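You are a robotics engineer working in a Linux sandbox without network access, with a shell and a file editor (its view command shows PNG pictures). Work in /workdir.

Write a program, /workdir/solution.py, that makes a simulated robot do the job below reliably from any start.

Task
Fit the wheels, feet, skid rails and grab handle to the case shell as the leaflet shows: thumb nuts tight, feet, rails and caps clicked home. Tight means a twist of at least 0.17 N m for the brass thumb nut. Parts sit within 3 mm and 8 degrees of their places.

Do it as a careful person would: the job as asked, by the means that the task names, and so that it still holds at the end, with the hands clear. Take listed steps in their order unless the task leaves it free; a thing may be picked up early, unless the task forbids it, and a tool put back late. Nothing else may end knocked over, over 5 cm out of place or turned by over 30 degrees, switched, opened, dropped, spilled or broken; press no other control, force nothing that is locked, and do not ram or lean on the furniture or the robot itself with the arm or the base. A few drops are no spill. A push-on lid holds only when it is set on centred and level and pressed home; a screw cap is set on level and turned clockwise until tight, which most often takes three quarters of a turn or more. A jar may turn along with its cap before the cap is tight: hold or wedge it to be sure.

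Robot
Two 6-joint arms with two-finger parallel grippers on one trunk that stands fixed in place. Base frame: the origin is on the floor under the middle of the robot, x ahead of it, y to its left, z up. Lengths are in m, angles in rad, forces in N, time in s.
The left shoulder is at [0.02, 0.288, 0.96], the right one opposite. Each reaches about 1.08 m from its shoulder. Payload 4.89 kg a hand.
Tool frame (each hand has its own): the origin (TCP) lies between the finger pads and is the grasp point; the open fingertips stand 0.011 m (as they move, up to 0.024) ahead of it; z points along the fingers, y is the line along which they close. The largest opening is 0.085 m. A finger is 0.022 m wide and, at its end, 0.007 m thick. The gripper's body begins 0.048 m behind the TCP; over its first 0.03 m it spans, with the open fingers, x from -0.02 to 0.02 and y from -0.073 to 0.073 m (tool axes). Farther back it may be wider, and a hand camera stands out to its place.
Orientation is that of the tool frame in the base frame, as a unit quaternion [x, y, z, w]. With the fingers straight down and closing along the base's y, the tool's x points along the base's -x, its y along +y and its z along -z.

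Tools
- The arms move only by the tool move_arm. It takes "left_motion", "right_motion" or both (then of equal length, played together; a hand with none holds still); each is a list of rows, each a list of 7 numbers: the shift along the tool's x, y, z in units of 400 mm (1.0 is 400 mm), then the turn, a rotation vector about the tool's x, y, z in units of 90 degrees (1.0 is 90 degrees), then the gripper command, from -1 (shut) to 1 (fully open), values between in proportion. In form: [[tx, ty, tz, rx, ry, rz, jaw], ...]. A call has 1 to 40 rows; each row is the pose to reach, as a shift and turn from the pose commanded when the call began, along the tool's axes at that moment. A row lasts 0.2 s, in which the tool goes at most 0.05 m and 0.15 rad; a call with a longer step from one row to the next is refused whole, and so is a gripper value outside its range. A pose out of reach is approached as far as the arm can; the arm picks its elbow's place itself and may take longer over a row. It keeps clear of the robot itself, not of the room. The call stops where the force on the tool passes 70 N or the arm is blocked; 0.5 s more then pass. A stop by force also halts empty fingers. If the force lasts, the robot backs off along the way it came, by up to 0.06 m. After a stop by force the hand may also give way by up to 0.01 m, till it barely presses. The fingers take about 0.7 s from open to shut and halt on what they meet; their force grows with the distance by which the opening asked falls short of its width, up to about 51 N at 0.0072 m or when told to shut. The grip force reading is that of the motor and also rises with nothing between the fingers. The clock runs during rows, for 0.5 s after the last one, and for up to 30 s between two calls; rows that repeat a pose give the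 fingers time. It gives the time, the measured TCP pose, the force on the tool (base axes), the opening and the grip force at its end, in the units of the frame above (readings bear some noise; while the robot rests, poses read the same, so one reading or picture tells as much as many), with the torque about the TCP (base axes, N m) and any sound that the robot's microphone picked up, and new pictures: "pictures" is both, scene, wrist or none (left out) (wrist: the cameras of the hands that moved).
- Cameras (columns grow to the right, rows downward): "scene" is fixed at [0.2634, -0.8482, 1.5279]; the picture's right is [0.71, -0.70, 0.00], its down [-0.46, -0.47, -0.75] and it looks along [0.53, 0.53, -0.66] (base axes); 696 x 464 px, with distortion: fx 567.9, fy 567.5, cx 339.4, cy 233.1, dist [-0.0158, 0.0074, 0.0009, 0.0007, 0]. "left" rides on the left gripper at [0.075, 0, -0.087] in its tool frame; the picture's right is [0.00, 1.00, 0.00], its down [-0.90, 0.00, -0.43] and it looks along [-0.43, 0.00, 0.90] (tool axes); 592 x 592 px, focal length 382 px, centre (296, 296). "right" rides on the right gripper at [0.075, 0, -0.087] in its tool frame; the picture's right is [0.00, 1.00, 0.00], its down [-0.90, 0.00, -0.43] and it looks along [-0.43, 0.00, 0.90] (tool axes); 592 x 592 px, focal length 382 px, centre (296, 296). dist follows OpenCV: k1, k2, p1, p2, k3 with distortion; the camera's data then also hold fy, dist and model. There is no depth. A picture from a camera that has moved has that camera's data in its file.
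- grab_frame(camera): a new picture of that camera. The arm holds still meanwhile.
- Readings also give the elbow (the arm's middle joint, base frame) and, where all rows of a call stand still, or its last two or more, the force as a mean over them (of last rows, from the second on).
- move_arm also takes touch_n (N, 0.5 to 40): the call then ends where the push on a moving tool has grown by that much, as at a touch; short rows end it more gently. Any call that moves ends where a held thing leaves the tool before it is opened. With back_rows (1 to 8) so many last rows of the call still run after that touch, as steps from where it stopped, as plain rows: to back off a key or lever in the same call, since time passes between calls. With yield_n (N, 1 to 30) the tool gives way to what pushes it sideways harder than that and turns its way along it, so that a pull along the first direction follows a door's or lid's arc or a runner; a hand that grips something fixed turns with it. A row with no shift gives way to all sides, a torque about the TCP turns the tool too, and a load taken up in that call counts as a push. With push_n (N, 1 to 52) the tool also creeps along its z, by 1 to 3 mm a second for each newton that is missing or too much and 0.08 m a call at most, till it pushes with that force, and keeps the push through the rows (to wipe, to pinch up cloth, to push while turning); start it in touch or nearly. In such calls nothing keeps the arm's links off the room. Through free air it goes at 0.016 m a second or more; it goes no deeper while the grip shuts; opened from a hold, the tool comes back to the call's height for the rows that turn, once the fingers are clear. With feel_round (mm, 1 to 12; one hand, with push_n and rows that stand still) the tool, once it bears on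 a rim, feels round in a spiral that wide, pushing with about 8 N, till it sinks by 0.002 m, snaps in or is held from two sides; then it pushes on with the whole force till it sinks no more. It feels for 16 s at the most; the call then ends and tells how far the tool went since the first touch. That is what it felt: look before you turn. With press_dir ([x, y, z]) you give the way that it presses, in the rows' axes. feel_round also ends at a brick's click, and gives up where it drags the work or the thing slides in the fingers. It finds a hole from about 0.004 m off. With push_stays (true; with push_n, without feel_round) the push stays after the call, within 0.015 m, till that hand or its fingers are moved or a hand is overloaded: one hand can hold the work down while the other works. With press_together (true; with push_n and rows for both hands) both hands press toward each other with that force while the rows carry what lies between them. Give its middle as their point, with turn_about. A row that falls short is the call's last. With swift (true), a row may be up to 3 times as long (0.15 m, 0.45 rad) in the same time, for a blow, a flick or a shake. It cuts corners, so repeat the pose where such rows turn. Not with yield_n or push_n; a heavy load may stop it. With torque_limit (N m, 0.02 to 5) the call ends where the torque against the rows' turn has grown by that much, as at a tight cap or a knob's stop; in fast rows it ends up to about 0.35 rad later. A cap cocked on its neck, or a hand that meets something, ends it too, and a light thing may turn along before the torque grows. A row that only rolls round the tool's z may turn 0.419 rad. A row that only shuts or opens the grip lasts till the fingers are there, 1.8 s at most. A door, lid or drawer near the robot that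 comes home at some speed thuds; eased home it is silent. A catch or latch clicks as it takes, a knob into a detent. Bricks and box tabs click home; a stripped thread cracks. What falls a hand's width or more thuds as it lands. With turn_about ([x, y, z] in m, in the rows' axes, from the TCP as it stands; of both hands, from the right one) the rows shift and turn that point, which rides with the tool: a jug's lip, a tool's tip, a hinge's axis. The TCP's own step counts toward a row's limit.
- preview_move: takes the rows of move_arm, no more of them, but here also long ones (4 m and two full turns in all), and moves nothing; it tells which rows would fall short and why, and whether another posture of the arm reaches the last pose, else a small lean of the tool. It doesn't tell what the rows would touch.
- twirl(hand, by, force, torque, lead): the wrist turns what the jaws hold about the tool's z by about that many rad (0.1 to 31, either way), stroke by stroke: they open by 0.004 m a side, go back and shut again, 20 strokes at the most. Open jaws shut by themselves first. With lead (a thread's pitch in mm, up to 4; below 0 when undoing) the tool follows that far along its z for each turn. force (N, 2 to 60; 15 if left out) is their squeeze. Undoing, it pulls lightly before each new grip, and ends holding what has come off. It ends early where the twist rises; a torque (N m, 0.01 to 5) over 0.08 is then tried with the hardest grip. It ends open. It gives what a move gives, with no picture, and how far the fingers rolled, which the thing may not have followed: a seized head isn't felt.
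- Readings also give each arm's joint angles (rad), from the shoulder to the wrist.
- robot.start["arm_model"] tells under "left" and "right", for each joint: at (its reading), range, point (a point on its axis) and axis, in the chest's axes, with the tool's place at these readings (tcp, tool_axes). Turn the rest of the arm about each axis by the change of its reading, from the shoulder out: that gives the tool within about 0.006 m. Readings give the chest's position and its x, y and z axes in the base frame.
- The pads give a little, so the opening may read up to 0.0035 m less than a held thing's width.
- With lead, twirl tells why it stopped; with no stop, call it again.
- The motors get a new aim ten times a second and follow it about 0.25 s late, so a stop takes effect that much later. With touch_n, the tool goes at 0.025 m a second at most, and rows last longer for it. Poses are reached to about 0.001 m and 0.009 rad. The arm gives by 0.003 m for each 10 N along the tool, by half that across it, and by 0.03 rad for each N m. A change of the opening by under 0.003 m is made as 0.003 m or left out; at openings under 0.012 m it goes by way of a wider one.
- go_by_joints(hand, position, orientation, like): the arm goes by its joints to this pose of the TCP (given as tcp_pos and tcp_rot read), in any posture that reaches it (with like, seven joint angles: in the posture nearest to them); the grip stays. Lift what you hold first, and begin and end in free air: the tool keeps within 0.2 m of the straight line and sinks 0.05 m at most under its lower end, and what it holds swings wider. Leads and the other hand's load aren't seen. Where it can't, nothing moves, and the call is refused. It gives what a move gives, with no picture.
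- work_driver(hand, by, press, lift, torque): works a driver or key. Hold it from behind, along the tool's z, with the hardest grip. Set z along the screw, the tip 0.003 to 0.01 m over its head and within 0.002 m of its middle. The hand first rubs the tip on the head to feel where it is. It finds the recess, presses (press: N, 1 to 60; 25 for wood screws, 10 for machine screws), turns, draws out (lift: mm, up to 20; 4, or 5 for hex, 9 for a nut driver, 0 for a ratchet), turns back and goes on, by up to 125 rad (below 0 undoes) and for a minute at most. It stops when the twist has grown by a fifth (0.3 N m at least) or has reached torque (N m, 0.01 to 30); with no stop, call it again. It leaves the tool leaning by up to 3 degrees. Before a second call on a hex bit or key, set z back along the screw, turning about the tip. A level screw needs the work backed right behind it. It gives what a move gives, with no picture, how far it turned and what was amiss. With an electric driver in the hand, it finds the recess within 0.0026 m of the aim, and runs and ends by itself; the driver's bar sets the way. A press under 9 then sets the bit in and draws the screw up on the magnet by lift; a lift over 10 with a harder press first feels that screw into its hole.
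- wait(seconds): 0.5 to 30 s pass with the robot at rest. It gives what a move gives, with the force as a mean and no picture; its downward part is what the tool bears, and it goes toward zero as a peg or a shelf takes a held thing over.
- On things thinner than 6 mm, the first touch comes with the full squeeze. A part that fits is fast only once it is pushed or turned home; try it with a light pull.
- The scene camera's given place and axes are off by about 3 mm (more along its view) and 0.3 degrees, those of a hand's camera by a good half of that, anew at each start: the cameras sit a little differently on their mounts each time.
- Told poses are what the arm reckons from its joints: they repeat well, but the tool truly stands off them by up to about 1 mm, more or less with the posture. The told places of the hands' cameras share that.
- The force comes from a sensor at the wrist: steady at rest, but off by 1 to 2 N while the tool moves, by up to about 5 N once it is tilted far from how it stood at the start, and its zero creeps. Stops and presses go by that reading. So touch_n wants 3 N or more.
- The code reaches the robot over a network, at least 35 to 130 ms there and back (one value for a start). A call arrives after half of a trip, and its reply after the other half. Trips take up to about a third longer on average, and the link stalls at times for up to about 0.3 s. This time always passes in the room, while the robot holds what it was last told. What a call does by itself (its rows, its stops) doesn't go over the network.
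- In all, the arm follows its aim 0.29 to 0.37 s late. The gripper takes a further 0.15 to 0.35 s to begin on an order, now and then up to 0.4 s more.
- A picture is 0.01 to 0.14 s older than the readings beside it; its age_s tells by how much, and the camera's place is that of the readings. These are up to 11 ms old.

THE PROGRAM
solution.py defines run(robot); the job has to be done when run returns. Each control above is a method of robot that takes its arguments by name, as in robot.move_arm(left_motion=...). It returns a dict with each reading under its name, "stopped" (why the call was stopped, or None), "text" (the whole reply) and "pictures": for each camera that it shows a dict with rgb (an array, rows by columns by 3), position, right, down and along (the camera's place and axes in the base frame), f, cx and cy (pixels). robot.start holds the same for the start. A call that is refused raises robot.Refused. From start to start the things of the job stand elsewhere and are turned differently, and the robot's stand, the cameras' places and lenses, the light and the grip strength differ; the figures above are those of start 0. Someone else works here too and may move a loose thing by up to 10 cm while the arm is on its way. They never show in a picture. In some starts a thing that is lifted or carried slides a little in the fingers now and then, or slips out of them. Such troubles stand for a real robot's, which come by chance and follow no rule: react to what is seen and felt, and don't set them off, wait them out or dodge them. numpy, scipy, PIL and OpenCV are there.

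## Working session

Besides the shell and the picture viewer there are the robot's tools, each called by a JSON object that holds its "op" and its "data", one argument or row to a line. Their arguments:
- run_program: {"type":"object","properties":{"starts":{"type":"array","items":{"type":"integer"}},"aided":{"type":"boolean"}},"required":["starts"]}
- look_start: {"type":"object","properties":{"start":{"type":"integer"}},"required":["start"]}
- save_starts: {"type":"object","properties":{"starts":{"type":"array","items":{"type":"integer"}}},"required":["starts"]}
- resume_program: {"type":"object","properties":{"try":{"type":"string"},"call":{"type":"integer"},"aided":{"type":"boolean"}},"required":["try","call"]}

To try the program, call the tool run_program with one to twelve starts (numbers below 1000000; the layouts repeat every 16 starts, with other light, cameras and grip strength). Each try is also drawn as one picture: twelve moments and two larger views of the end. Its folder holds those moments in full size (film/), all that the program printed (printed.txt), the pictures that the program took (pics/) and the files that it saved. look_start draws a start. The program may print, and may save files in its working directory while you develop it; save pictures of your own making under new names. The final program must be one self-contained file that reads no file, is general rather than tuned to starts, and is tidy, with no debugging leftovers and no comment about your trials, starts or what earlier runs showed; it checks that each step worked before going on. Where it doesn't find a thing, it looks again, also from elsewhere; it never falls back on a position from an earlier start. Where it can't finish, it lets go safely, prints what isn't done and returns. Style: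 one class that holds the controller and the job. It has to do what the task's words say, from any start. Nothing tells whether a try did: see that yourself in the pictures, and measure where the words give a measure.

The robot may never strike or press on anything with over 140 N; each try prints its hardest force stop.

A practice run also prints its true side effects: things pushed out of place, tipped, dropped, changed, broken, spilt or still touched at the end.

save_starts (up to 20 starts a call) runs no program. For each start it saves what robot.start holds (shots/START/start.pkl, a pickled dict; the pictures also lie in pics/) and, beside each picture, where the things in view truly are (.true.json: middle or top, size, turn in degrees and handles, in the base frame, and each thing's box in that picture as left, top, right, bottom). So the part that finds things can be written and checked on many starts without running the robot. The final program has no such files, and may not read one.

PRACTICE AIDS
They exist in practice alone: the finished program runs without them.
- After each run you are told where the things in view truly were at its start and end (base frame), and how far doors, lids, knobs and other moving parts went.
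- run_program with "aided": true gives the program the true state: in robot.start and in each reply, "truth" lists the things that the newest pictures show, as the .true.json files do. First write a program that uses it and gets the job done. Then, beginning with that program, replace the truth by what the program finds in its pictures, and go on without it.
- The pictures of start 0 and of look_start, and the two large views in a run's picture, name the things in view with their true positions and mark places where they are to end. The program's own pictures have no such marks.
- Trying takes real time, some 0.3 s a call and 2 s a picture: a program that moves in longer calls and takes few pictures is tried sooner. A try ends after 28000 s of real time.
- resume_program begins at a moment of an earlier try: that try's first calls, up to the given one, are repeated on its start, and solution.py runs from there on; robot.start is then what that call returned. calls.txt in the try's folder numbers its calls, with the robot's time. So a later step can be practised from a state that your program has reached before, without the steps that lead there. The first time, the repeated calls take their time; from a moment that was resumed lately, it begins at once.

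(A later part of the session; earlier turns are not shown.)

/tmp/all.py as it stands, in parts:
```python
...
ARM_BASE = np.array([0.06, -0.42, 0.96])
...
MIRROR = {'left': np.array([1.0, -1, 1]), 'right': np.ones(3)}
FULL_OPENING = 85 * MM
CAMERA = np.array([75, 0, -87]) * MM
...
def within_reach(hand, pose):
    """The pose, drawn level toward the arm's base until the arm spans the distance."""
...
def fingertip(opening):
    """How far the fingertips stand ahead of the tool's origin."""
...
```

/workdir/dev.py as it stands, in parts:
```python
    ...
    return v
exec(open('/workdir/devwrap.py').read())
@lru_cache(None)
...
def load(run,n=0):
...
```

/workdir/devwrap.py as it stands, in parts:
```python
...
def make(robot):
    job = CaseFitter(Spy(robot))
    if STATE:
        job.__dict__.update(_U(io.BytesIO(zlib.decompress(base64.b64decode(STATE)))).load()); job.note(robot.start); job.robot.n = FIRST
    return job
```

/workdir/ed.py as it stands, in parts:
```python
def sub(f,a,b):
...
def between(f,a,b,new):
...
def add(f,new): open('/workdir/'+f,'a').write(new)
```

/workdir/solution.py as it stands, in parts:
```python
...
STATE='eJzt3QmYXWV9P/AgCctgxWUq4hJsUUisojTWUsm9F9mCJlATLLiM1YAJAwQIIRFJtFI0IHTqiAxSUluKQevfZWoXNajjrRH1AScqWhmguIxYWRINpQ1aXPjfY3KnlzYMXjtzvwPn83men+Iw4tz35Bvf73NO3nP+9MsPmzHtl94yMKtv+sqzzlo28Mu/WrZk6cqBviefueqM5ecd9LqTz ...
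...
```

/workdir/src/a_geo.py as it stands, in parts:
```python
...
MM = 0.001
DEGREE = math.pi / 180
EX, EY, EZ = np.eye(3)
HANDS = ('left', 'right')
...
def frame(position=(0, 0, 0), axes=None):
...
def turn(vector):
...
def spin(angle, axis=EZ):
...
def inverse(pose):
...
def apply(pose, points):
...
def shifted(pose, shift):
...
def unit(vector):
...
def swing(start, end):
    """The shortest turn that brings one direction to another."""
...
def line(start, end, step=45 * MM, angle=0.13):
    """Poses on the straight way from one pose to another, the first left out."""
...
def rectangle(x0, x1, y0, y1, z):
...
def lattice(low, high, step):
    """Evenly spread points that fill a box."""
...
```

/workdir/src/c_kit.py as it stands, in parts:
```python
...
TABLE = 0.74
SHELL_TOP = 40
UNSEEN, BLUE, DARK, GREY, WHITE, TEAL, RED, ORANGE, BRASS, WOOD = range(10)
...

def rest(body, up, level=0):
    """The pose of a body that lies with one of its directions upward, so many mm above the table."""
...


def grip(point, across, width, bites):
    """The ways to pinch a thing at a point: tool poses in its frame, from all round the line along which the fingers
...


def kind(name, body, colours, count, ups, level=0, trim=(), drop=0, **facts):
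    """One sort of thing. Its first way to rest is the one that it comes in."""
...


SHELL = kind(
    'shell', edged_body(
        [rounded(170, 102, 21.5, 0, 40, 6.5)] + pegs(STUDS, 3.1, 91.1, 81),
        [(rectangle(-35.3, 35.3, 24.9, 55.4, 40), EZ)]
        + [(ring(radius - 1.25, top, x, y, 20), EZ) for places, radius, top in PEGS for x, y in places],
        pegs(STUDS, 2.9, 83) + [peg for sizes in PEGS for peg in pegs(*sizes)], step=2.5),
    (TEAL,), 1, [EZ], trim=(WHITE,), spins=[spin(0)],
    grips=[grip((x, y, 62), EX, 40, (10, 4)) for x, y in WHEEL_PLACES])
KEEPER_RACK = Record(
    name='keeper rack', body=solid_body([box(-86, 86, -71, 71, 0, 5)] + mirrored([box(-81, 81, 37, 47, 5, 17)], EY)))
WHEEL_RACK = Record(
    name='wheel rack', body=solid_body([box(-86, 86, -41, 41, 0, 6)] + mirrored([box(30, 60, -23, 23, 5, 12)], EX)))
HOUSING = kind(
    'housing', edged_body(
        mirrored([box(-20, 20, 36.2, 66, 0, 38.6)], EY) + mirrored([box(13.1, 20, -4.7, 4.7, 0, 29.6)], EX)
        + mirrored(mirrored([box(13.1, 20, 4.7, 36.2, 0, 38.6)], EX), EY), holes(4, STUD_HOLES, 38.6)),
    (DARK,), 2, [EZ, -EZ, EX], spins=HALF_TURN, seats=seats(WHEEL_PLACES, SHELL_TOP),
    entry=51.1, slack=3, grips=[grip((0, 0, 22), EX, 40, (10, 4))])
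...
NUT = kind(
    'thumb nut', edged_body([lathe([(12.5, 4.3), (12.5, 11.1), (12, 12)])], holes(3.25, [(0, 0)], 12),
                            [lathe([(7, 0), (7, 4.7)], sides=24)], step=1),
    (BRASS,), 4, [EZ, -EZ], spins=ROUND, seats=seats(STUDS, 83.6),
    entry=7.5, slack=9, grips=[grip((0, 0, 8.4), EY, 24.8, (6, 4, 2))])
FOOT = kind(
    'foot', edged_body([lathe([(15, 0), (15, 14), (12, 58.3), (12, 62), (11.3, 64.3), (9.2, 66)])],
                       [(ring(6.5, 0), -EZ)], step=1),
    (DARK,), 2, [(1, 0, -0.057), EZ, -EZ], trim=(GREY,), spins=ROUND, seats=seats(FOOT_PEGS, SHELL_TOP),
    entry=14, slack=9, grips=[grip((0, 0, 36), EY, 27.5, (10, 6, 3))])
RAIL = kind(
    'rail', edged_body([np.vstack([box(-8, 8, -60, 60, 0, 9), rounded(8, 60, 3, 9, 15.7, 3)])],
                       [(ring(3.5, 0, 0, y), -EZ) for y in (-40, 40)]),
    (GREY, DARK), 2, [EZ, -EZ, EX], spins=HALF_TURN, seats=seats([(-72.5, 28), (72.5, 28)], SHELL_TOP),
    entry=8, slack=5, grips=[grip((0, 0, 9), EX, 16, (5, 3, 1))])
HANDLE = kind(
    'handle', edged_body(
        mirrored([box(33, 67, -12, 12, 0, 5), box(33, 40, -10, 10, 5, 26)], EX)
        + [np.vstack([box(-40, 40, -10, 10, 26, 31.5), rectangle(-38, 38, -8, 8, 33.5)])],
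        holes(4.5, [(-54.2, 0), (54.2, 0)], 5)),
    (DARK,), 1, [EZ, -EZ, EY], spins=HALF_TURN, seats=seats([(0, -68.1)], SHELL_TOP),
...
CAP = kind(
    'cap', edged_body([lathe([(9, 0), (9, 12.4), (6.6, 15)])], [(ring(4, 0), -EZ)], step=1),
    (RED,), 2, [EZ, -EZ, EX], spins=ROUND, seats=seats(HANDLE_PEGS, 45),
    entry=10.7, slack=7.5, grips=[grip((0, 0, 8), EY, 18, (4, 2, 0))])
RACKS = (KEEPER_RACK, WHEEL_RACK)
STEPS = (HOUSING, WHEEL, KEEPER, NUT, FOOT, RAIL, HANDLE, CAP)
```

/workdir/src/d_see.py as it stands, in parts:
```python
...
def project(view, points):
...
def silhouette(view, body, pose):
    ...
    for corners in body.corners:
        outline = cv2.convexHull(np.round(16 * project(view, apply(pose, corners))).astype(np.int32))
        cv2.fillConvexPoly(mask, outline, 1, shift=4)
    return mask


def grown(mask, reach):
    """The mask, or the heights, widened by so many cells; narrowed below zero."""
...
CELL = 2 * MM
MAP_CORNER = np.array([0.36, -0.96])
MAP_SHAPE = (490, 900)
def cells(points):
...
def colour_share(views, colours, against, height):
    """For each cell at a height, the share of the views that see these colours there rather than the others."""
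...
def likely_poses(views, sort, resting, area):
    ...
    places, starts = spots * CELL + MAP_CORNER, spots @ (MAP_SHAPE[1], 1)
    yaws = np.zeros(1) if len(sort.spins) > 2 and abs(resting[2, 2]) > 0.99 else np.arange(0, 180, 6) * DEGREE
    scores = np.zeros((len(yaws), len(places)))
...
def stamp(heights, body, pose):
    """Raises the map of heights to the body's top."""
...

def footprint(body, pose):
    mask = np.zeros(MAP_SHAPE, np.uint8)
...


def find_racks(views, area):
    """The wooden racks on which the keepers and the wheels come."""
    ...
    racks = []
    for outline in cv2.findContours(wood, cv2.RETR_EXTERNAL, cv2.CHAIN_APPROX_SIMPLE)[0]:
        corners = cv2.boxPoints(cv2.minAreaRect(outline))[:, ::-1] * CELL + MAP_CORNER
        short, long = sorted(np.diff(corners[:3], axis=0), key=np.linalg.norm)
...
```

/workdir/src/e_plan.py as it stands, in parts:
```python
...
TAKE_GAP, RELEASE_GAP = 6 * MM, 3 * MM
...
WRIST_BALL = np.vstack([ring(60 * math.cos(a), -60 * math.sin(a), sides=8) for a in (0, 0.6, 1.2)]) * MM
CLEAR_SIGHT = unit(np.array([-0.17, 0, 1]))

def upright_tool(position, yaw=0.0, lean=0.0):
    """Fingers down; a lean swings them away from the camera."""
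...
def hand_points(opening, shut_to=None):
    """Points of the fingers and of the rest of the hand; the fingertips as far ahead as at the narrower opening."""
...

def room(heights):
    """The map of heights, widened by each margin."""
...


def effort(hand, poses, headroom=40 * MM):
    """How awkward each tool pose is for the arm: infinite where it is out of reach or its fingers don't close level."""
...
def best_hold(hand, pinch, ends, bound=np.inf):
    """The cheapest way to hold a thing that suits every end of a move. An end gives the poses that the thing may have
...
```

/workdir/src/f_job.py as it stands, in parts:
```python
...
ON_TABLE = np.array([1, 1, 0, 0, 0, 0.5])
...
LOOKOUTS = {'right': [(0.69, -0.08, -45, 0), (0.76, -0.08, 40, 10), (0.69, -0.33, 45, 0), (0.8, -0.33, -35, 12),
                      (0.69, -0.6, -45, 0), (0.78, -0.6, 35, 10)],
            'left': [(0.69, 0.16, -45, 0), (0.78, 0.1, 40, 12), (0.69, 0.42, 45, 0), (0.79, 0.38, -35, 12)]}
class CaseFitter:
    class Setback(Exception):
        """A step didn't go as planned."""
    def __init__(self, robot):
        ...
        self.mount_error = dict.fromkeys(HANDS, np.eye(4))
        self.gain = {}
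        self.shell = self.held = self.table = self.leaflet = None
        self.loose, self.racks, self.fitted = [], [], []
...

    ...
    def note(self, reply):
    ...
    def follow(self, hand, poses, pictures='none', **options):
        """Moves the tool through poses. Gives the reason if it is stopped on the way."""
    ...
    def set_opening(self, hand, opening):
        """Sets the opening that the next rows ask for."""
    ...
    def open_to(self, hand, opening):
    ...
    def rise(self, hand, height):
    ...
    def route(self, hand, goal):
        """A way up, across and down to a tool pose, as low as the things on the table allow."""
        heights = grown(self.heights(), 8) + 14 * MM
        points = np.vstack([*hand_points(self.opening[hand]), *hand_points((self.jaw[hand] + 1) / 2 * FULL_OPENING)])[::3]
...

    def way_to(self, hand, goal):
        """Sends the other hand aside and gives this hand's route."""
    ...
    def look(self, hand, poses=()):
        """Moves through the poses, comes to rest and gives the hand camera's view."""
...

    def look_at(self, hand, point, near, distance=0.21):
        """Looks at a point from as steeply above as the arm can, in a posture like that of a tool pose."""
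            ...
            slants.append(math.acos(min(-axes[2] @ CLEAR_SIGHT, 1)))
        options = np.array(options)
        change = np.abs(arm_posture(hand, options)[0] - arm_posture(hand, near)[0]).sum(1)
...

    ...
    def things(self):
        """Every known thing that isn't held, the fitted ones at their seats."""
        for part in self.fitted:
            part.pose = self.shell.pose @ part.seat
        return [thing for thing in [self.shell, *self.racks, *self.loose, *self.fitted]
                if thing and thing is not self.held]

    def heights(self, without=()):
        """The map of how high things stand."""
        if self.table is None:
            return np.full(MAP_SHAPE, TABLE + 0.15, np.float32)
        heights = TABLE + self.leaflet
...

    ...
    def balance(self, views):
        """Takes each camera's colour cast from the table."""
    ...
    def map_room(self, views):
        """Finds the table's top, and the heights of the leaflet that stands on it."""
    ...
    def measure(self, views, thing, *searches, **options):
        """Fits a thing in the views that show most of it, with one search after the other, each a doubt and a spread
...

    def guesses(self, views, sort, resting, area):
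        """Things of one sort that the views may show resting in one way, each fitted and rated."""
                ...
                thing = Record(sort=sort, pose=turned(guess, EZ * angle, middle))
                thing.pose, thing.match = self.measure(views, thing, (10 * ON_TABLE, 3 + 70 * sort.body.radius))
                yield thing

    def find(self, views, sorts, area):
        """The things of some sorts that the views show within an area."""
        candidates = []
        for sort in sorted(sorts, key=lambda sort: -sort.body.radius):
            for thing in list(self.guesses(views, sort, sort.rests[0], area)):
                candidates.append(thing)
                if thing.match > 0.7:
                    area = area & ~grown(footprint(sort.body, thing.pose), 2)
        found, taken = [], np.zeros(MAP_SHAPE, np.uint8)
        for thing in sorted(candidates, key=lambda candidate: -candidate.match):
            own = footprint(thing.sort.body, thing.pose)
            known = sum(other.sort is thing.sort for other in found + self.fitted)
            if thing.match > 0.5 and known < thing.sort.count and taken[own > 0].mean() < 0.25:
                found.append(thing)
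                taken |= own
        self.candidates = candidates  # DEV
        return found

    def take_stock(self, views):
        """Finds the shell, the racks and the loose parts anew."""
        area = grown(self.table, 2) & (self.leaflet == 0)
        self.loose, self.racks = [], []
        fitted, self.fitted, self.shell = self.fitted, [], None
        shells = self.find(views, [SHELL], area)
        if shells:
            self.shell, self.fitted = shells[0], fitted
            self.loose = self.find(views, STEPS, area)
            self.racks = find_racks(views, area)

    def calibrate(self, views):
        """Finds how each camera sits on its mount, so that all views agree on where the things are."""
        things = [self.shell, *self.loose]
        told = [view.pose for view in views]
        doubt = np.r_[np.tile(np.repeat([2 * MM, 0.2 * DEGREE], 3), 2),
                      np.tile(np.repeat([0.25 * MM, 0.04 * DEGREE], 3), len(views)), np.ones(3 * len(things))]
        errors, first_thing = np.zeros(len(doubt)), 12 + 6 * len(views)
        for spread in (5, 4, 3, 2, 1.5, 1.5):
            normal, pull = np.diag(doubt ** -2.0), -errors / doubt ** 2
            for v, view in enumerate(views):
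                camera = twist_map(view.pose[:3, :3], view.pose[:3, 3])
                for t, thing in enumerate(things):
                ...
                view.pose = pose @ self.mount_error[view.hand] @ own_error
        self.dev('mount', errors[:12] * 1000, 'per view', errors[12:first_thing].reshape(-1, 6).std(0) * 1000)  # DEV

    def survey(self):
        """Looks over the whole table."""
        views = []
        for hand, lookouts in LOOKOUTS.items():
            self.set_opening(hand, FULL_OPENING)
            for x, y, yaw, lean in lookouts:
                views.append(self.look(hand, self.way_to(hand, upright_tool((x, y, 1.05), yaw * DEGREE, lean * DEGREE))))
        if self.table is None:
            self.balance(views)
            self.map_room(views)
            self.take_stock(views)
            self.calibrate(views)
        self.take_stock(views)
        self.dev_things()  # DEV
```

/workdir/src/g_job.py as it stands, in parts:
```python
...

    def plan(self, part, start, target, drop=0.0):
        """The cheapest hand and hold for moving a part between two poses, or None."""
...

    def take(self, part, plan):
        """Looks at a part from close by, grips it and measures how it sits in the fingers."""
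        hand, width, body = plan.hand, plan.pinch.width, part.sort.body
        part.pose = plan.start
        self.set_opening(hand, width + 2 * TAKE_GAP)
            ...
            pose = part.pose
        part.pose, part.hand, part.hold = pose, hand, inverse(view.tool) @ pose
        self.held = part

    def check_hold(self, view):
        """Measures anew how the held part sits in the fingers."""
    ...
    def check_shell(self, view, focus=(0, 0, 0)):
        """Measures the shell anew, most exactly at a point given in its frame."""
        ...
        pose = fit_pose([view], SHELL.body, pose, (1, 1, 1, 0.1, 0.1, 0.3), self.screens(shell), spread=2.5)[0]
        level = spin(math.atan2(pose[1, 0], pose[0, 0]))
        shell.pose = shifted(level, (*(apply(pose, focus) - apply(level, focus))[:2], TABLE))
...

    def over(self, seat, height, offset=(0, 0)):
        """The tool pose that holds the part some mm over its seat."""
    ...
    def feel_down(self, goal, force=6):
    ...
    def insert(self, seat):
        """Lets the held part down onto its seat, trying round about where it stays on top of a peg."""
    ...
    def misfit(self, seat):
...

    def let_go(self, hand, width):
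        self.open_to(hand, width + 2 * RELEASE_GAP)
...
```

```bash
cd /workdir && python - <<'E'
from ed import *
# ---------------- kit
between('src/c_kit.py',"def grip(","SHELL = kind(",'''def grip(point, across, width, bites, angles=range(0, 360, 5)):
    """The ways to pinch a thing at a point: tool poses in its frame, from some angles round the line along which the
    fingers close, with the fingertips so many mm past the point."""
    across, holds, costs = unit(np.array(across, float)), [], []
    first = -EZ if abs(across[2]) < 0.5 else EX
    for angle in angles:
        ahead = turn(across * angle * DEGREE) @ first
        for bite in bites:
            for side in (across, -across):
                holds.append(frame(np.array(point) * MM + (bite * MM - fingertip(width * MM)) * ahead,
                                   np.c_[np.cross(side, ahead), side, ahead]))
                costs.append(0.4 * bites.index(bite) / len(bites))
    return Record(point=np.array(point) * MM, width=width * MM, holds=np.array(holds), costs=np.array(costs))


def kind(name, body, colours, count, ups, level=0, trim=(), drop=0, **facts):
    """One sort of thing. It comes resting in the first of its ways, so many mm above the table, and is seated with
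    the first of its grips."""
    return Record(name=name, body=body, colours=colours, trim=trim, count=count, drop=drop,
                  rests=[rest(body, up) for up in ups], comes=shifted(rest(body, ups[0]), EZ * level * MM), **facts)


''')
between('src/c_kit.py',"def rest(","def grip(",'''def rest(body, up):
    """The pose of a body that lies on the table with one of its directions upward."""
    axes = turn(swing(unit(np.array(up, float)), EZ))
    middle = axes @ body.middle
    return frame((-middle[0], -middle[1], TABLE - (body.vertices @ axes[2]).min()), axes)


''')
sub('src/c_kit.py',"grips=[grip((0, 0, 8.4), EY, 24.8, (6, 4, 2))]","grips=[grip((0, 0, 8), EY, 24, (6, 4, 2), [0]), grip((0, 0, 8), EY, 24, (5, 3, 1))]")
sub('src/c_kit.py',"(TEAL,), 1, [EZ], trim=(WHITE,)","(TEAL,), 1, [EZ], trim=(WHITE, DARK, GREY, ORANGE, BRASS, RED)")
sub('src/c_kit.py',"RACKS = (KEEPER_RACK, WHEEL_RACK)\n","")
sub('devwrap.py',"*RACKS,","KEEPER_RACK, WHEEL_RACK,")
# ---------------- stock
between('src/f_job.py',"    def find(self","    def calibrate",'''    def find(self, views, sorts, area):
        """The missing things of some sorts that the views show within an area, resting as they came."""
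        candidates = []
        for sort in sorted(sorts, key=lambda sort: -sort.body.radius):
            for thing in list(self.guesses(views, sort, sort.comes, area)):
                candidates.append(thing)
                if thing.match > 0.7:
                    area = area & ~grown(footprint(sort.body, thing.pose), 2)
        found, taken = [], np.zeros(MAP_SHAPE, np.uint8)
        for thing in sorted(candidates, key=lambda candidate: -candidate.match):
            own = footprint(thing.sort.body, thing.pose)
            wanted = self.missing(thing.sort) > sum(other.sort is thing.sort for other in found)
            if thing.match > 0.55 and wanted and taken[own > 0].mean() < 0.25:
                found.append(thing)
                taken |= own
        self.candidates = candidates  # DEV
        return found

    def missing(self, sort):
        return sort.count - sum(part.sort is sort for part in self.loose + self.fitted)

    def still_there(self, views, thing):
        pose, thing.match = self.measure(views, thing, (3 * ON_TABLE, 6))
        if thing.match > 0.58:
            thing.pose = pose
        return thing.match > 0.58

    def find_shell(self, views):
        if not (self.shell and self.still_there(views, self.shell)):
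            self.shell = None
            shells = self.find(views, [SHELL], self.table)
            if not shells:
                raise self.Setback('the shell is not to be seen')
            self.shell = shells[0]

    def strays(self, views, sort):
        """The middles of patches in a part's colour that no known thing explains, the largest first."""
        unexplained = []
        for view in views:
            labels = view.labels.copy()
            for thing in self.things():
                if set(sort.colours) & {*thing.sort.colours, *thing.sort.trim} and thing is not self.shell:
                    labels[grown(silhouette(view, thing.sort.body, thing.pose), 2) > 0] = UNSEEN
            unexplained.append(Record(**{**vars(view), 'labels': labels}))
        ground = np.minimum(self.heights([*self.loose, *self.fitted]), TABLE + SHELL_TOP * MM)
        patches = []
        for height in TABLE + np.array([8, 22, 48, 66, 88]) * MM:
            share = colour_share(unexplained, sort.colours, (BLUE, WOOD, TEAL), height)
            zone = self.table & (self.leaflet == 0) & (height > ground) & (height < ground + 55 * MM)
            _, _, sizes, middles = cv2.connectedComponentsWithStats(grown((share > 0.55) & zone, -1))
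            patches += [(size[-1], np.r_[middle[::-1] * CELL + MAP_CORNER, height])
                        for size, middle in zip(sizes[1:], middles[1:])]
        points = []
        for _, point in sorted(patches, key=lambda patch: -patch[0]):
            if all(np.linalg.norm((point - other)[:2]) > max(sort.body.radius, 25 * MM) for other in points):
                points.append(point)
        return points

    def identify(self, sort, point):
        """Looks at a place from several sides. Gives the part of this sort that lies there in any way, or None."""
        hand = nearest_hand(point)
        views = [self.look_at(hand, point, self.tool[hand], 0.17 + 0.8 * sort.body.radius, sight) for sight in SIGHTS]
        area = np.zeros(MAP_SHAPE, np.uint8)
        area[cells(point)] = 1
        area = grown(area, round((25 * MM + sort.body.radius / 2) / CELL))
        levels = np.unique(np.round(np.percentile(self.heights()[area > 0] - TABLE, (15, 50, 85), method='lower'), 2))
        guesses = [thing for resting in sort.rests for level in levels
                   for thing in self.guesses(views, sort, shifted(resting, EZ * level), area, 4)]
        guesses = sorted(guesses, key=lambda thing: -thing.match)[:6]
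        for thing in guesses:
            thing.pose, thing.match = self.measure(views, thing, ((2, 2, 2, 0, 0, 1), 4), ((5, 5, 8, 10, 10, 5), 10),
                                                   ((8, 8, 10, 20, 20, 10), 25))
        best = max(guesses, key=lambda thing: thing.match, default=None)
        self.dev('identify', sort.name, point, levels, [(round(t.match, 2), t.pose[2, :3].round(2).tolist()) for t in guesses])  # DEV
        return best if best and best.match > 0.6 else None

    def search(self, views):
        """Finds missing parts wherever and however they lie."""
        for sort in sorted(STEPS, key=lambda sort: -sort.body.radius):
            for point in self.strays(views, sort)[:self.missing(sort) + 2] if self.missing(sort) else ():
                part = self.identify(sort, point) if self.missing(sort) else None
                if part and all(np.linalg.norm(apply(part.pose, sort.body.middle) - apply(other.pose, sort.body.middle))
                                > 12 * MM for other in self.things() if other.sort is sort):
                    self.loose.append(part)

''')
sub('src/f_job.py',"    def guesses(self, views, sort, resting, area):","    def guesses(self, views, sort, resting, area, rise=0):")
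sub('src/f_job.py',"self.measure(views, thing, (10 * ON_TABLE, 3 + 70 * sort.body.radius))","self.measure(views, thing, ((10, 10, rise, 0, 0, 5),\n                                                                      3 + (70 + 30 * rise) * sort.body.radius))")
between('src/f_job.py',"    def survey(self)",None,'''    def survey(self):
        """Looks over the whole table, from slightly other places each time, and takes stock."""
        views, aside = [], 30 * MM * math.sin(2.4 * self.surveys)
        for hand, lookouts in LOOKOUTS.items():
            self.set_opening(hand, FULL_OPENING)
            for x, y, yaw, lean in lookouts:
                tool = upright_tool((x, y + aside, 1.05), yaw * DEGREE + 10 * aside, lean * DEGREE)
                views.append(self.look(hand, self.way_to(hand, tool)))
        self.surveys += 1
        if not self.gain:
            self.balance(views)
        self.map_room(views)
        self.racks = find_racks(views, self.table & (self.leaflet == 0))
        self.find_shell(views)
        if not self.calibrated:
            self.loose = self.find(views, STEPS, self.table & (self.leaflet == 0))
            self.calibrate(views)
        self.loose = [part for part in self.loose if self.still_there(views, part)]
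        self.dev('missing', [(sort.name, self.missing(sort)) for sort in STEPS if self.missing(sort)])  # DEV
        self.search(views)
        self.dev_things()  # DEV

''')
sub('src/f_job.py',"        self.dev('mount'","        self.calibrated = True\n        self.dev('mount'")
sub('src/f_job.py',"        self.gain = {}\n","        self.gain, self.surveys, self.calibrated = {}, 0, False\n")
sub('src/f_job.py',"self.shell = self.held = self.table = self.leaflet = None","self.shell = self.held = self.table = self.leaflet = self.berth = None")
sub('src/f_job.py',"""        for part in self.fitted:
            part.pose = self.shell.pose @ part.seat
        return [thing for thing in [self.shell, *self.racks, *self.loose, *self.fitted]
                if thing and thing is not self.held]""","""        assembly = [self.shell, *self.fitted] if self.shell else []
        for part in assembly[1:]:
            part.pose = self.shell.pose @ part.seat
        return [thing for thing in [*assembly, *self.racks, *self.loose] if thing is not self.held]""")
sub('src/f_job.py',"        if self.table is None:\n            return np.full","        if self.shell is None:\n            return np.full")
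between('src/f_job.py',"    def look_at(","        options = np.array(options)",'''    def look_at(self, hand, point, near, distance, sight=-EZ):
        """Looks at a point as nearly along a line of sight as the arm can, in a posture like that of a tool pose."""
        options, slants = [], []
        for yaw, lean in lattice((-180, -45), (165, 45), 15) * DEGREE:
            axes = upright_tool((0, 0, 0), yaw, lean)[:3, :3]
            options.append(frame(point - axes @ (distance * CLEAR_SIGHT + CAMERA), axes))
            slants.append(math.acos(min(sight @ axes @ CLEAR_SIGHT, 1)))
''')
sub('src/f_job.py',"heights = grown(self.heights(), 8) + 14 * MM","heights = np.maximum(grown(self.heights(), 8), TABLE + 60 * MM) + 14 * MM")
sub('src/c_kit.py',"    name='keeper rack', body","    name='keeper rack', colours=(WOOD,), trim=(),\n    body")
sub('src/c_kit.py',"    name='wheel rack', body","    name='wheel rack', colours=(WOOD,), trim=(),\n    body")
sub('src/e_plan.py',"CLEAR_SIGHT =","SIGHTS = unit(np.array([(0.7, 0, -1), (0, 0.6, -1), (0, -0.6, -1)]))\nCLEAR_SIGHT =")
add('src/e_plan.py','''

def stretch(hand, points):
    """How far points lie from an arm's base, seen from above."""
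    return np.linalg.norm(points[..., :2] - (ARM_BASE * MIRROR[hand])[:2], axis=-1)


def nearest_hand(point):
    return min(HANDS, key=lambda hand: stretch(hand, point))


def level_poses(places, yaws):
    poses = np.tile(np.eye(4), (*np.shape(yaws), 1, 1))
    poses[..., 0, 0] = poses[..., 1, 1] = np.cos(yaws)
    poses[..., 1, 0], poses[..., 0, 1] = np.sin(yaws), -np.sin(yaws)
    poses[..., :2, 3], poses[..., 2, 3] = places, TABLE
    return poses


def heading(pose):
    return math.atan2(pose[1, 0], pose[0, 0])


def shell_gaps(poses, points):
    """For each pose of the shell, how far the nearest of some points lies outside its outline."""
    local = np.abs((points[:, :2] - poses[..., None, :2, 3]) @ poses[..., :2, :2])
    return np.linalg.norm(np.maximum(local - np.array([150, 82]) * MM, 0), axis=-1).min(-1) - 20 * MM


def seat_effort(hand, shells, sort, seat):
    """For each pose of the shell, how awkward it is for a hand to seat a part."""
    across = math.pi / 2 * (sort is not HANDLE)
    leans = [0] if sort in (NUT, CAP) else [-30, -15, 0, 15, 30]
    tools = np.array([upright_tool(seat[:3, 3] + EZ * 40 * MM, across + yaw, lean * DEGREE)
                      for yaw in (0, math.pi) for lean in leans])
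    return effort(hand, shells[:, None] @ tools, 60 * MM).min(1)
''')
between('src/g_job.py',"    def plan(self","    def take(self",'''    def plan(self, part, start, target, grips, drop=0):
        """The cheapest hand and hold for moving a part between two poses; its cost is infinite if there is none."""
        sort, others = part.sort, self.heights([part, *self.fitted] if part is self.shell else [part])
        around = self.heights() if part is self.shell else others.copy()
        stamp(around, sort.body, start)
        at_start, at_target, best = room(around), room(others), Record(cost=np.inf)
        for pinch in grips:
            ends = [(start @ np.array(sort.spins), hand_points(pinch.width + 2 * TAKE_GAP, pinch.width), at_start),
                    (shifted(target, EZ * drop * MM) @ np.array(sort.spins), releasing_points(pinch.width), at_target)]
            for hand in HANDS:
                cost, picks = best_hold(hand, pinch, ends, best.cost)
                if picks:
                    best = Record(cost=cost, part=part, hand=hand, width=pinch.width, start=picks[0][0],
                                  take=picks[0][1], target=shifted(picks[1][0], -EZ * drop * MM))
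        return best

    def plan_seating(self, part, start):
        sort = part.sort
        return min((self.plan(part, start, self.shell.pose @ seat, sort.grips[:1], sort.drop)
                    for seat in self.free_seats(sort)), key=lambda plan: plan.cost)

    def free_seats(self, sort):
        return [seat for seat in sort.seats if not any(
            part.sort is sort and np.linalg.norm((part.seat - seat)[:3, 3]) < 10 * MM for part in self.fitted)]

    def places(self, part, hands, keep_out=0):
        """Spot by spot, the best first, the poses in which a part could lie free on the table."""
        free = self.table & (self.heights([part]) < TABLE + MM) & (keep_out == 0)
        space = cv2.distanceTransform(free, cv2.DIST_L2, 5) * CELL
        spots = np.argwhere(space[::8, ::8] > 30 * MM) * 8 * CELL + MAP_CORNER
        costs = (10 * sum(np.maximum(stretch(hand, spots) - 0.78, 0) for hand in hands)
                 + 15 * np.maximum(60 * MM + part.sort.body.radius - space[cells(spots)], 0)
                 + np.linalg.norm(spots - part.pose[:2, 3], axis=1))
        for _ in range(min(8, len(spots))):
            spot = spots[costs.argmin()]
            costs[np.linalg.norm(spots - spot, axis=1) < 60 * MM] += 100
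            poses = [shifted(spin(yaw * DEGREE) @ resting, (*spot, 0)) for resting in part.sort.rests
                     for yaw in (range(0, 360, 45) if turns_matter(part.sort, resting) else [0])]
            yield [pose for pose in poses if space[cells(apply(pose, part.sort.body.vertices))].min() > 14 * MM]

''')
s=open('/workdir/src/g_job.py').read()
s=s.replace("    def take(self, part, plan):","    def take(self, plan):").replace("        hand, width, body = plan.hand, plan.pinch.width, part.sort.body\n","        part, hand, width, body = plan.part, plan.hand, plan.width, plan.part.sort.body\n")
s=s.replace("part.pose, part.hand, part.hold = pose, hand, inverse(view.tool) @ pose\n        self.held = part","part.pose, part.hand, part.width, part.hold = pose, hand, width, inverse(view.tool) @ pose\n        self.held, self.loose = part, [other for other in self.loose if other is not part]")
s=s.replace("spin(math.atan2(pose[1, 0], pose[0, 0]))","spin(heading(pose))")
open('/workdir/src/g_job.py','w').write(s)
sub('src/e_plan.py',"def room(",'''def releasing_points(width):
    fingers, others = hand_points(width + 2 * RELEASE_GAP)
    return np.vstack([fingers, hand_points(width)[0]]), others


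def room(''')
sub('src/c_kit.py',"def kind(",'''def turns_matter(sort, pose):
    """Whether a thing in this pose looks different when it is turned about the upright."""
    return len(sort.spins) <= 2 or abs(pose[2, 2]) < 0.99


def kind(''')
sub('src/d_see.py',"yaws = np.zeros(1) if len(sort.spins) > 2 and abs(resting[2, 2]) > 0.99 else np.arange(0, 180, 6) * DEGREE","yaws = np.arange(0, 180 if turns_matter(sort, resting) else 1, 6) * DEGREE")
between('src/g_job.py',"    def let_go",None,'''    def let_go(self):
        """Opens the fingers a little and lifts them clear."""
        part, self.held = self.held, None
        self.open_to(part.hand, part.width + 2 * RELEASE_GAP)
        self.rise(part.hand, 60 * MM)

    def set_down(self, pose):
        """Sets the held part down on the table."""
        part = self.held
        above = within_reach(part.hand, shifted(pose, EZ * 30 * MM) @ inverse(part.hold))
        self.check_hold(self.look(part.hand, self.way_to(part.hand, above)))
        self.feel_down(shifted(pose, EZ * 5 * MM) @ inverse(part.hold))
        self.feel_down(shifted(pose, -EZ * 1.5 * MM) @ inverse(part.hold), 3)
        gap = (self.tool[part.hand] @ part.hold)[2, 3] - pose[2, 3]
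        self.dev('set down', part.sort.name, pose[:3, 3], pose[2, :3], gap * 1000)  # DEV
        self.let_go()
        part.pose = pose
        self.loose.append(part)

    def put_away(self):
        """Sets the held part down wherever there is room."""
        part = self.held
        pinch = Record(holds=inverse(part.hold)[None], costs=np.zeros(1))
        maps = room(self.heights())
        for poses in filter(None, self.places(part, [part.hand])):
            options = np.vstack([pose @ np.array(part.sort.spins) for pose in poses])
            picks = best_hold(part.hand, pinch, [(options, releasing_points(part.width), maps)])[1]
            if picks:
                return self.set_down(picks[0][0])
        raise self.Setback(f'no room for the {part.sort.name}')

    def shift(self, plan):
        self.take(plan)
        self.set_down(plan.target)

    def restage(self, part):
        """Moves a part to where, and turns it so that, a hand can take it to its seat. Tells whether it could."""
        seat = self.shell.pose @ self.free_seats(part.sort)[0]
        for poses in self.places(part, {nearest_hand(part.pose[:3, 3]), nearest_hand(seat[:3, 3])}):
            best, bound = None, np.inf
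            for pose in poses:
                first = self.plan(part, part.pose, pose, part.sort.grips)
                cost = first.cost + (self.plan_seating(part, pose).cost if first.cost < bound else 0)
                if cost < bound:
                    best, bound = first, cost
            if best:
                self.dev('restage', part.sort.name, best.hand, best.cost, bound)  # DEV
                self.shift(best)
                return True
        return False

    def clear_away(self, part, keep_out=0):
        """Moves a part to a roomy place. Tells whether it could."""
        for poses in self.places(part, [nearest_hand(part.pose[:3, 3])], keep_out):
            plans = [self.plan(part, part.pose, pose, part.sort.grips) for pose in poses]
            best = min(plans, key=lambda plan: plan.cost, default=Record(cost=np.inf))
            if np.isfinite(best.cost):
                self.dev('clear away', part.sort.name, best.hand, best.cost)  # DEV
                self.shift(best)
                return True
        return False

    # ------------------------------------------------------------ bringing the shell within reach

    def berths(self):
        """The places for the shell from which the arms can do the rest of the job, the best first, each with the
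        parts that lie in the way there."""
        start = self.shell.pose
        steps = np.vstack([np.zeros(3), lattice((-22, -26, -18), (4, 22, 18), 2) * (0.01, 0.01, 5 * DEGREE)])
        goals = level_poses(start[:2, 3] + steps[:, :2], heading(start) + steps[:, 2])
        costs = 3 * np.linalg.norm(steps[:, :2], axis=1) + 0.6 * np.abs(steps[:, 2]) + 0.8 * steps.any(1)
        corners = goals[:, None, :3, 3] + rectangle(-163, 163, -95, 95, 0) * MM @ goals[:, :3, :3].transpose(0, 2, 1)
        costs[(self.table[cells(corners)] == 0).any(1) & steps.any(1)] = np.inf
        for sort in (NUT, *STEPS[:3], *STEPS[5:]):
            parts = [part.pose[:3, 3] for part in self.loose if part.sort is sort]
            for seat in self.free_seats(sort):
                live = np.isfinite(costs)
                costs[live] += np.min([seat_effort(hand, goals[live], sort, seat)
                                       + 3 * (sum(stretch(hand, part) > 1 for part in parts) / max(len(parts), 1))
                                       for hand in HANDS], axis=0)
        live = np.isfinite(costs)
        steps, goals, costs = steps[live], goals[live], costs[live]
        shares = np.linspace(1 / 8, 1, 8)[:, None]
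        ways = level_poses(start[:2, 3] + shares[..., None] * steps[:, :2], heading(start) + shares * steps[:, 2])
        margins = (8 * MM + 14 * MM * shares) * steps.any(1)
        obstacles = [np.argwhere((self.leaflet > 0)[::4, ::4] & (self.leaflet < 0.03)[::4, ::4]) * 4 * CELL + MAP_CORNER]
        obstacles += [outline(thing.sort.body, thing.pose) for thing in self.racks + self.loose]
        hits = np.array([(shell_gaps(ways, points) < np.minimum(margins, shell_gaps(start, points) - MM)).any(0)
                         if len(points) else np.zeros(len(goals), bool) for points in obstacles])
        fixed = 1 + len(self.racks)
        costs += np.where(hits[:fixed].any(0), np.inf, 2 * hits[fixed:].sum(0))
        return [Record(pose=goals[k], cost=costs[k], moves=steps[k].any(),
                       blockers=[part for part, hit in zip(self.loose, hits[fixed:, k]) if hit])
                for k in np.argsort(costs)[:40] if np.isfinite(costs[k])]

    def slide_shell(self, plan):
        """Slides the shell by a fitted housing."""
        shell = self.shell
        self.take(plan)
        way = [pose @ inverse(shell.hold) for pose in line(shell.pose, plan.target, 6 * MM, 0.025)]
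        self.follow(plan.hand, way, touch_n=15)
        self.dev('slid', self.reply['stopped'])  # DEV
        shell.pose = self.tool[plan.hand] @ shell.hold
        shell.pose = level_poses(shell.pose[:2, 3], heading(shell.pose))
        self.let_go()
        self.check_shell(self.look_at(plan.hand, apply(shell.pose, SHELL.body.middle), self.tool[plan.hand], 0.33))

    def bring_shell(self):
        """Takes one step toward having the shell within reach: clears a part out of its way or slides it."""
        grips = [pinch for pinch in SHELL.grips
                 if any(np.linalg.norm(pinch.point - part.seat[:3, 3]) < 30 * MM for part in self.fitted)]
        for berth in self.berths():
            self.dev('berth', berth.pose[:2, 3], math.degrees(heading(berth.pose)), berth.cost, [part.sort.name for part in berth.blockers])  # DEV
            if not berth.moves:
                self.berth = self.shell.pose
                return
            plan = self.plan(self.shell, self.shell.pose, berth.pose, grips)
            if np.isfinite(plan.cost):
                if not berth.blockers:
                    return self.slide_shell(plan)
                swept = sum(footprint(SHELL.body, pose) for pose in line(self.shell.pose, berth.pose))
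                if any(self.clear_away(part, grown(swept, 20)) for part in berth.blockers):
                    return
        raise self.Setback('no place for the shell')

    def shell_in_reach(self):
        corners = SHELL.body.vertices
        return self.berth is not None and np.abs(apply(self.berth, corners) - apply(self.shell.pose, corners)).max() < 0.01

    # ------------------------------------------------------------ the job

    def check_seated(self, part):
        """Looks whether a part sits at its seat."""
        view = self.look(part.hand)
        self.check_shell(view, part.seat[:3, 3])
        self.things()
        pose, match = self.measure([view], part, ((1, 1, 1, 1, 1, 1), 5), ((1, 1, 6, 2, 2, 1), 20))
        self.dev_fit('fitted', part, pose, match)  # DEV

    def fit(self, plan):
        """Takes a part to its seat and makes it fast."""
        part, seat = plan.part, inverse(self.shell.pose) @ plan.target
        self.dev('plan', part.sort.name, plan.hand, plan.cost, 'lean', math.degrees(math.acos(min(-plan.take[2, 2], 1))))  # DEV
        self.take(plan)
        self.insert(seat)
        part.seat = seat
        if part.sort is NUT:
            self.screw_on(part)
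        elif part.sort in (FOOT, RAIL, CAP):
            self.press_home(part)
        self.fitted.append(part)
        self.let_go()
        self.check_seated(part)
        self.dev_save(part.sort.name)  # DEV

    def advance(self, sort):
        """Does the next thing that brings a part of this sort to its seat."""
        parts = [part for part in self.loose if part.sort is sort]
        if not parts:
            raise self.Setback(f'no {sort.name} is to be seen')
        if sort is HOUSING or self.shell_in_reach():
            plan = min((self.plan_seating(part, part.pose) for part in parts), key=lambda plan: plan.cost)
            if np.isfinite(plan.cost):
                return self.fit(plan)
        if self.fitted and not self.shell_in_reach():
            return self.bring_shell()
        if not any(map(self.restage, parts)):
            raise self.Setback(f'no way to bring the {sort.name} to its seat')

    def free_hands(self):
        """Puts down what is held, or opens the fingers where they hold nothing, and lifts the hands clear."""
        part = self.held
        if part and part is not self.shell and abs(self.opening[part.hand] - part.width) < 5 * MM:
            self.rise(part.hand, 40 * MM)
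            self.put_away()
        self.held = None
        for hand in HANDS:
            if self.tool[hand][2, 3] < TABLE + 0.18:
                if self.jaw[hand] == -1:
                    self.open_to(hand, self.opening[hand] + 2 * RELEASE_GAP)
                self.rise(hand, TABLE + 0.18 - self.tool[hand][2, 3])

    def work(self):
        setbacks, surveyed = 0, False
        for sort in STEPS:
            while self.free_seats(sort):
                try:
                    if surveyed:
                        self.advance(sort)
                    else:
                        self.free_hands()
                        self.survey()
                        surveyed = True
                        self.dev_save('survey')  # DEV
                except self.Setback as setback:
                    print(f'Setback: {setback}')
                    setbacks, surveyed = setbacks + 1, False
                    if setbacks > 4:
                        return

    def screw_on(self, part):
        self.dev_save('nut down')
        self.look(part.hand)
        for k in range(8):
            self.note(self.robot.twirl(hand=part.hand, by=6.3, lead=1, torque=0.26))
            self.dev('twirl', self.reply['stopped'], self.reply[part.hand + '_ft_torque'], self.opening[part.hand], self.misfit(part.seat) * 1000)
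            stopped = self.reply['stopped']
            self.set_opening(part.hand, 0.034)
            view = self.look(part.hand)
            part.pose = self.shell.pose @ part.seat
            pose, match = self.measure([view], part, ((0.5, 0.5, 8, 0, 0, 0), 30)); self.dev_fit('nut', part, pose, match)
            if stopped: break

    def press_home(self, part):
        self.dev_save('press')
        for force in (15, 15, 15):
            self.feel_down(self.over(part.seat, -18), force)
            self.dev('press', self.reply['stopped'], self.reply[part.hand + '_wrist_force'], self.opening[part.hand], self.misfit(part.seat) * 1000)
''')
sub('src/d_see.py',"def footprint(",'''def outline(body, pose):
    """Points round a body, seen from above."""
    points = apply(pose, body.vertices)[:, :2]
    corners = points[ConvexHull(points).vertices]
    points = np.vstack([np.linspace(a, b, math.ceil(np.linalg.norm(b - a) / (10 * MM)), endpoint=False)
                        for a, b in zip(corners, np.roll(corners, 1, 0))])
    return points[np.unique(np.round(points / (6 * MM)), axis=0, return_index=True)[1]]


def footprint(''')
s=open('/workdir/src/d_see.py').read()
s=s.replace("outline = cv2.convexHull(np.round(16 * project(view, apply(pose, corners))).astype(np.int32))\n        cv2.fillConvexPoly(mask, outline, 1, shift=4)","hull = cv2.convexHull(np.round(16 * project(view, apply(pose, corners))).astype(np.int32))\n        cv2.fillConvexPoly(mask, hull, 1, shift=4)").replace("    for outline in cv2.findContours(wood","    for patch in cv2.findContours(wood").replace("cv2.minAreaRect(outline)","cv2.minAreaRect(patch)")
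open('/workdir/src/d_see.py','w').write(s)
sub('devwrap.py',"    if STATE:\n","    if STATE:\n        job.survey = lambda: job.__dict__.pop('survey'); job.free_hands = lambda: job.__dict__.pop('free_hands')\n")
E
cat > t.py <<'E'
from dev import *
J=load('010_start19'); t=time.time(); J.survey(); print(time.time()-t)
t=time.time(); B=J.berths(); print(time.time()-t)
for b in B[:5]: print(b.pose[:2,3],math.degrees(heading(b.pose)),b.cost,[p.sort.name for p in b.blockers])
E
python t.py | tail -32
```

```text
[12 50s] mount [-1.57  0.5  -0.16 -0.09 -0.21  2.77 -1.01  0.15 -0.45 -0.1   1.73 -1.04] per view [0.2  0.16 0.16 0.51 0.58 0.44]
[12 50s] missing [('wheel', 1)]Traceback (most recent call last):
  File "/workdir/t.py", line 2, in <module>
    J=load('010_start19'); t=time.time(); J.survey(); print(time.time()-t)
                                          ~~~~~~~~^^
  File "/tmp/all.py", line 1140, in survey
    self.search(views)
    ~~~~~~~~~~~^^^^^^^
  File "/tmp/all.py", line 1085, in search
    part = self.identify(sort, point) if self.missing(sort) else None
           ~~~~~~~~~~~~~^^^^^^^^^^^^^
  File "/tmp/all.py", line 1066, in identify
    views = [self.look_at(hand, point, self.tool[hand], 0.17 + 0.8 * sort.body.radius, sight) for sight in SIGHTS]
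             ~~~~~~~~~~~~^^^^^^^^^^^^^^^^^^^^^^^^^^^^^^^^^^^^^^^^^^^^^^^^^^^^^^^^^^^^^^^^^^^^
  File "/tmp/all.py", line 929, in look_at
    return self.look(hand, self.way_to(hand, options[costs.argmin()]))
           ~~~~~~~~~^^^^^^^^^^^^^^^^^^^^^^^^^^^^^^^^^^^^^^^^^^^^^^^^^^
  File "/tmp/all.py", line 907, in look
    picture = self.reply['pictures'][hand]
              ~~~~~~~~~~~~~~~~~~~~~~^^^^^^
KeyError: 'right'
```

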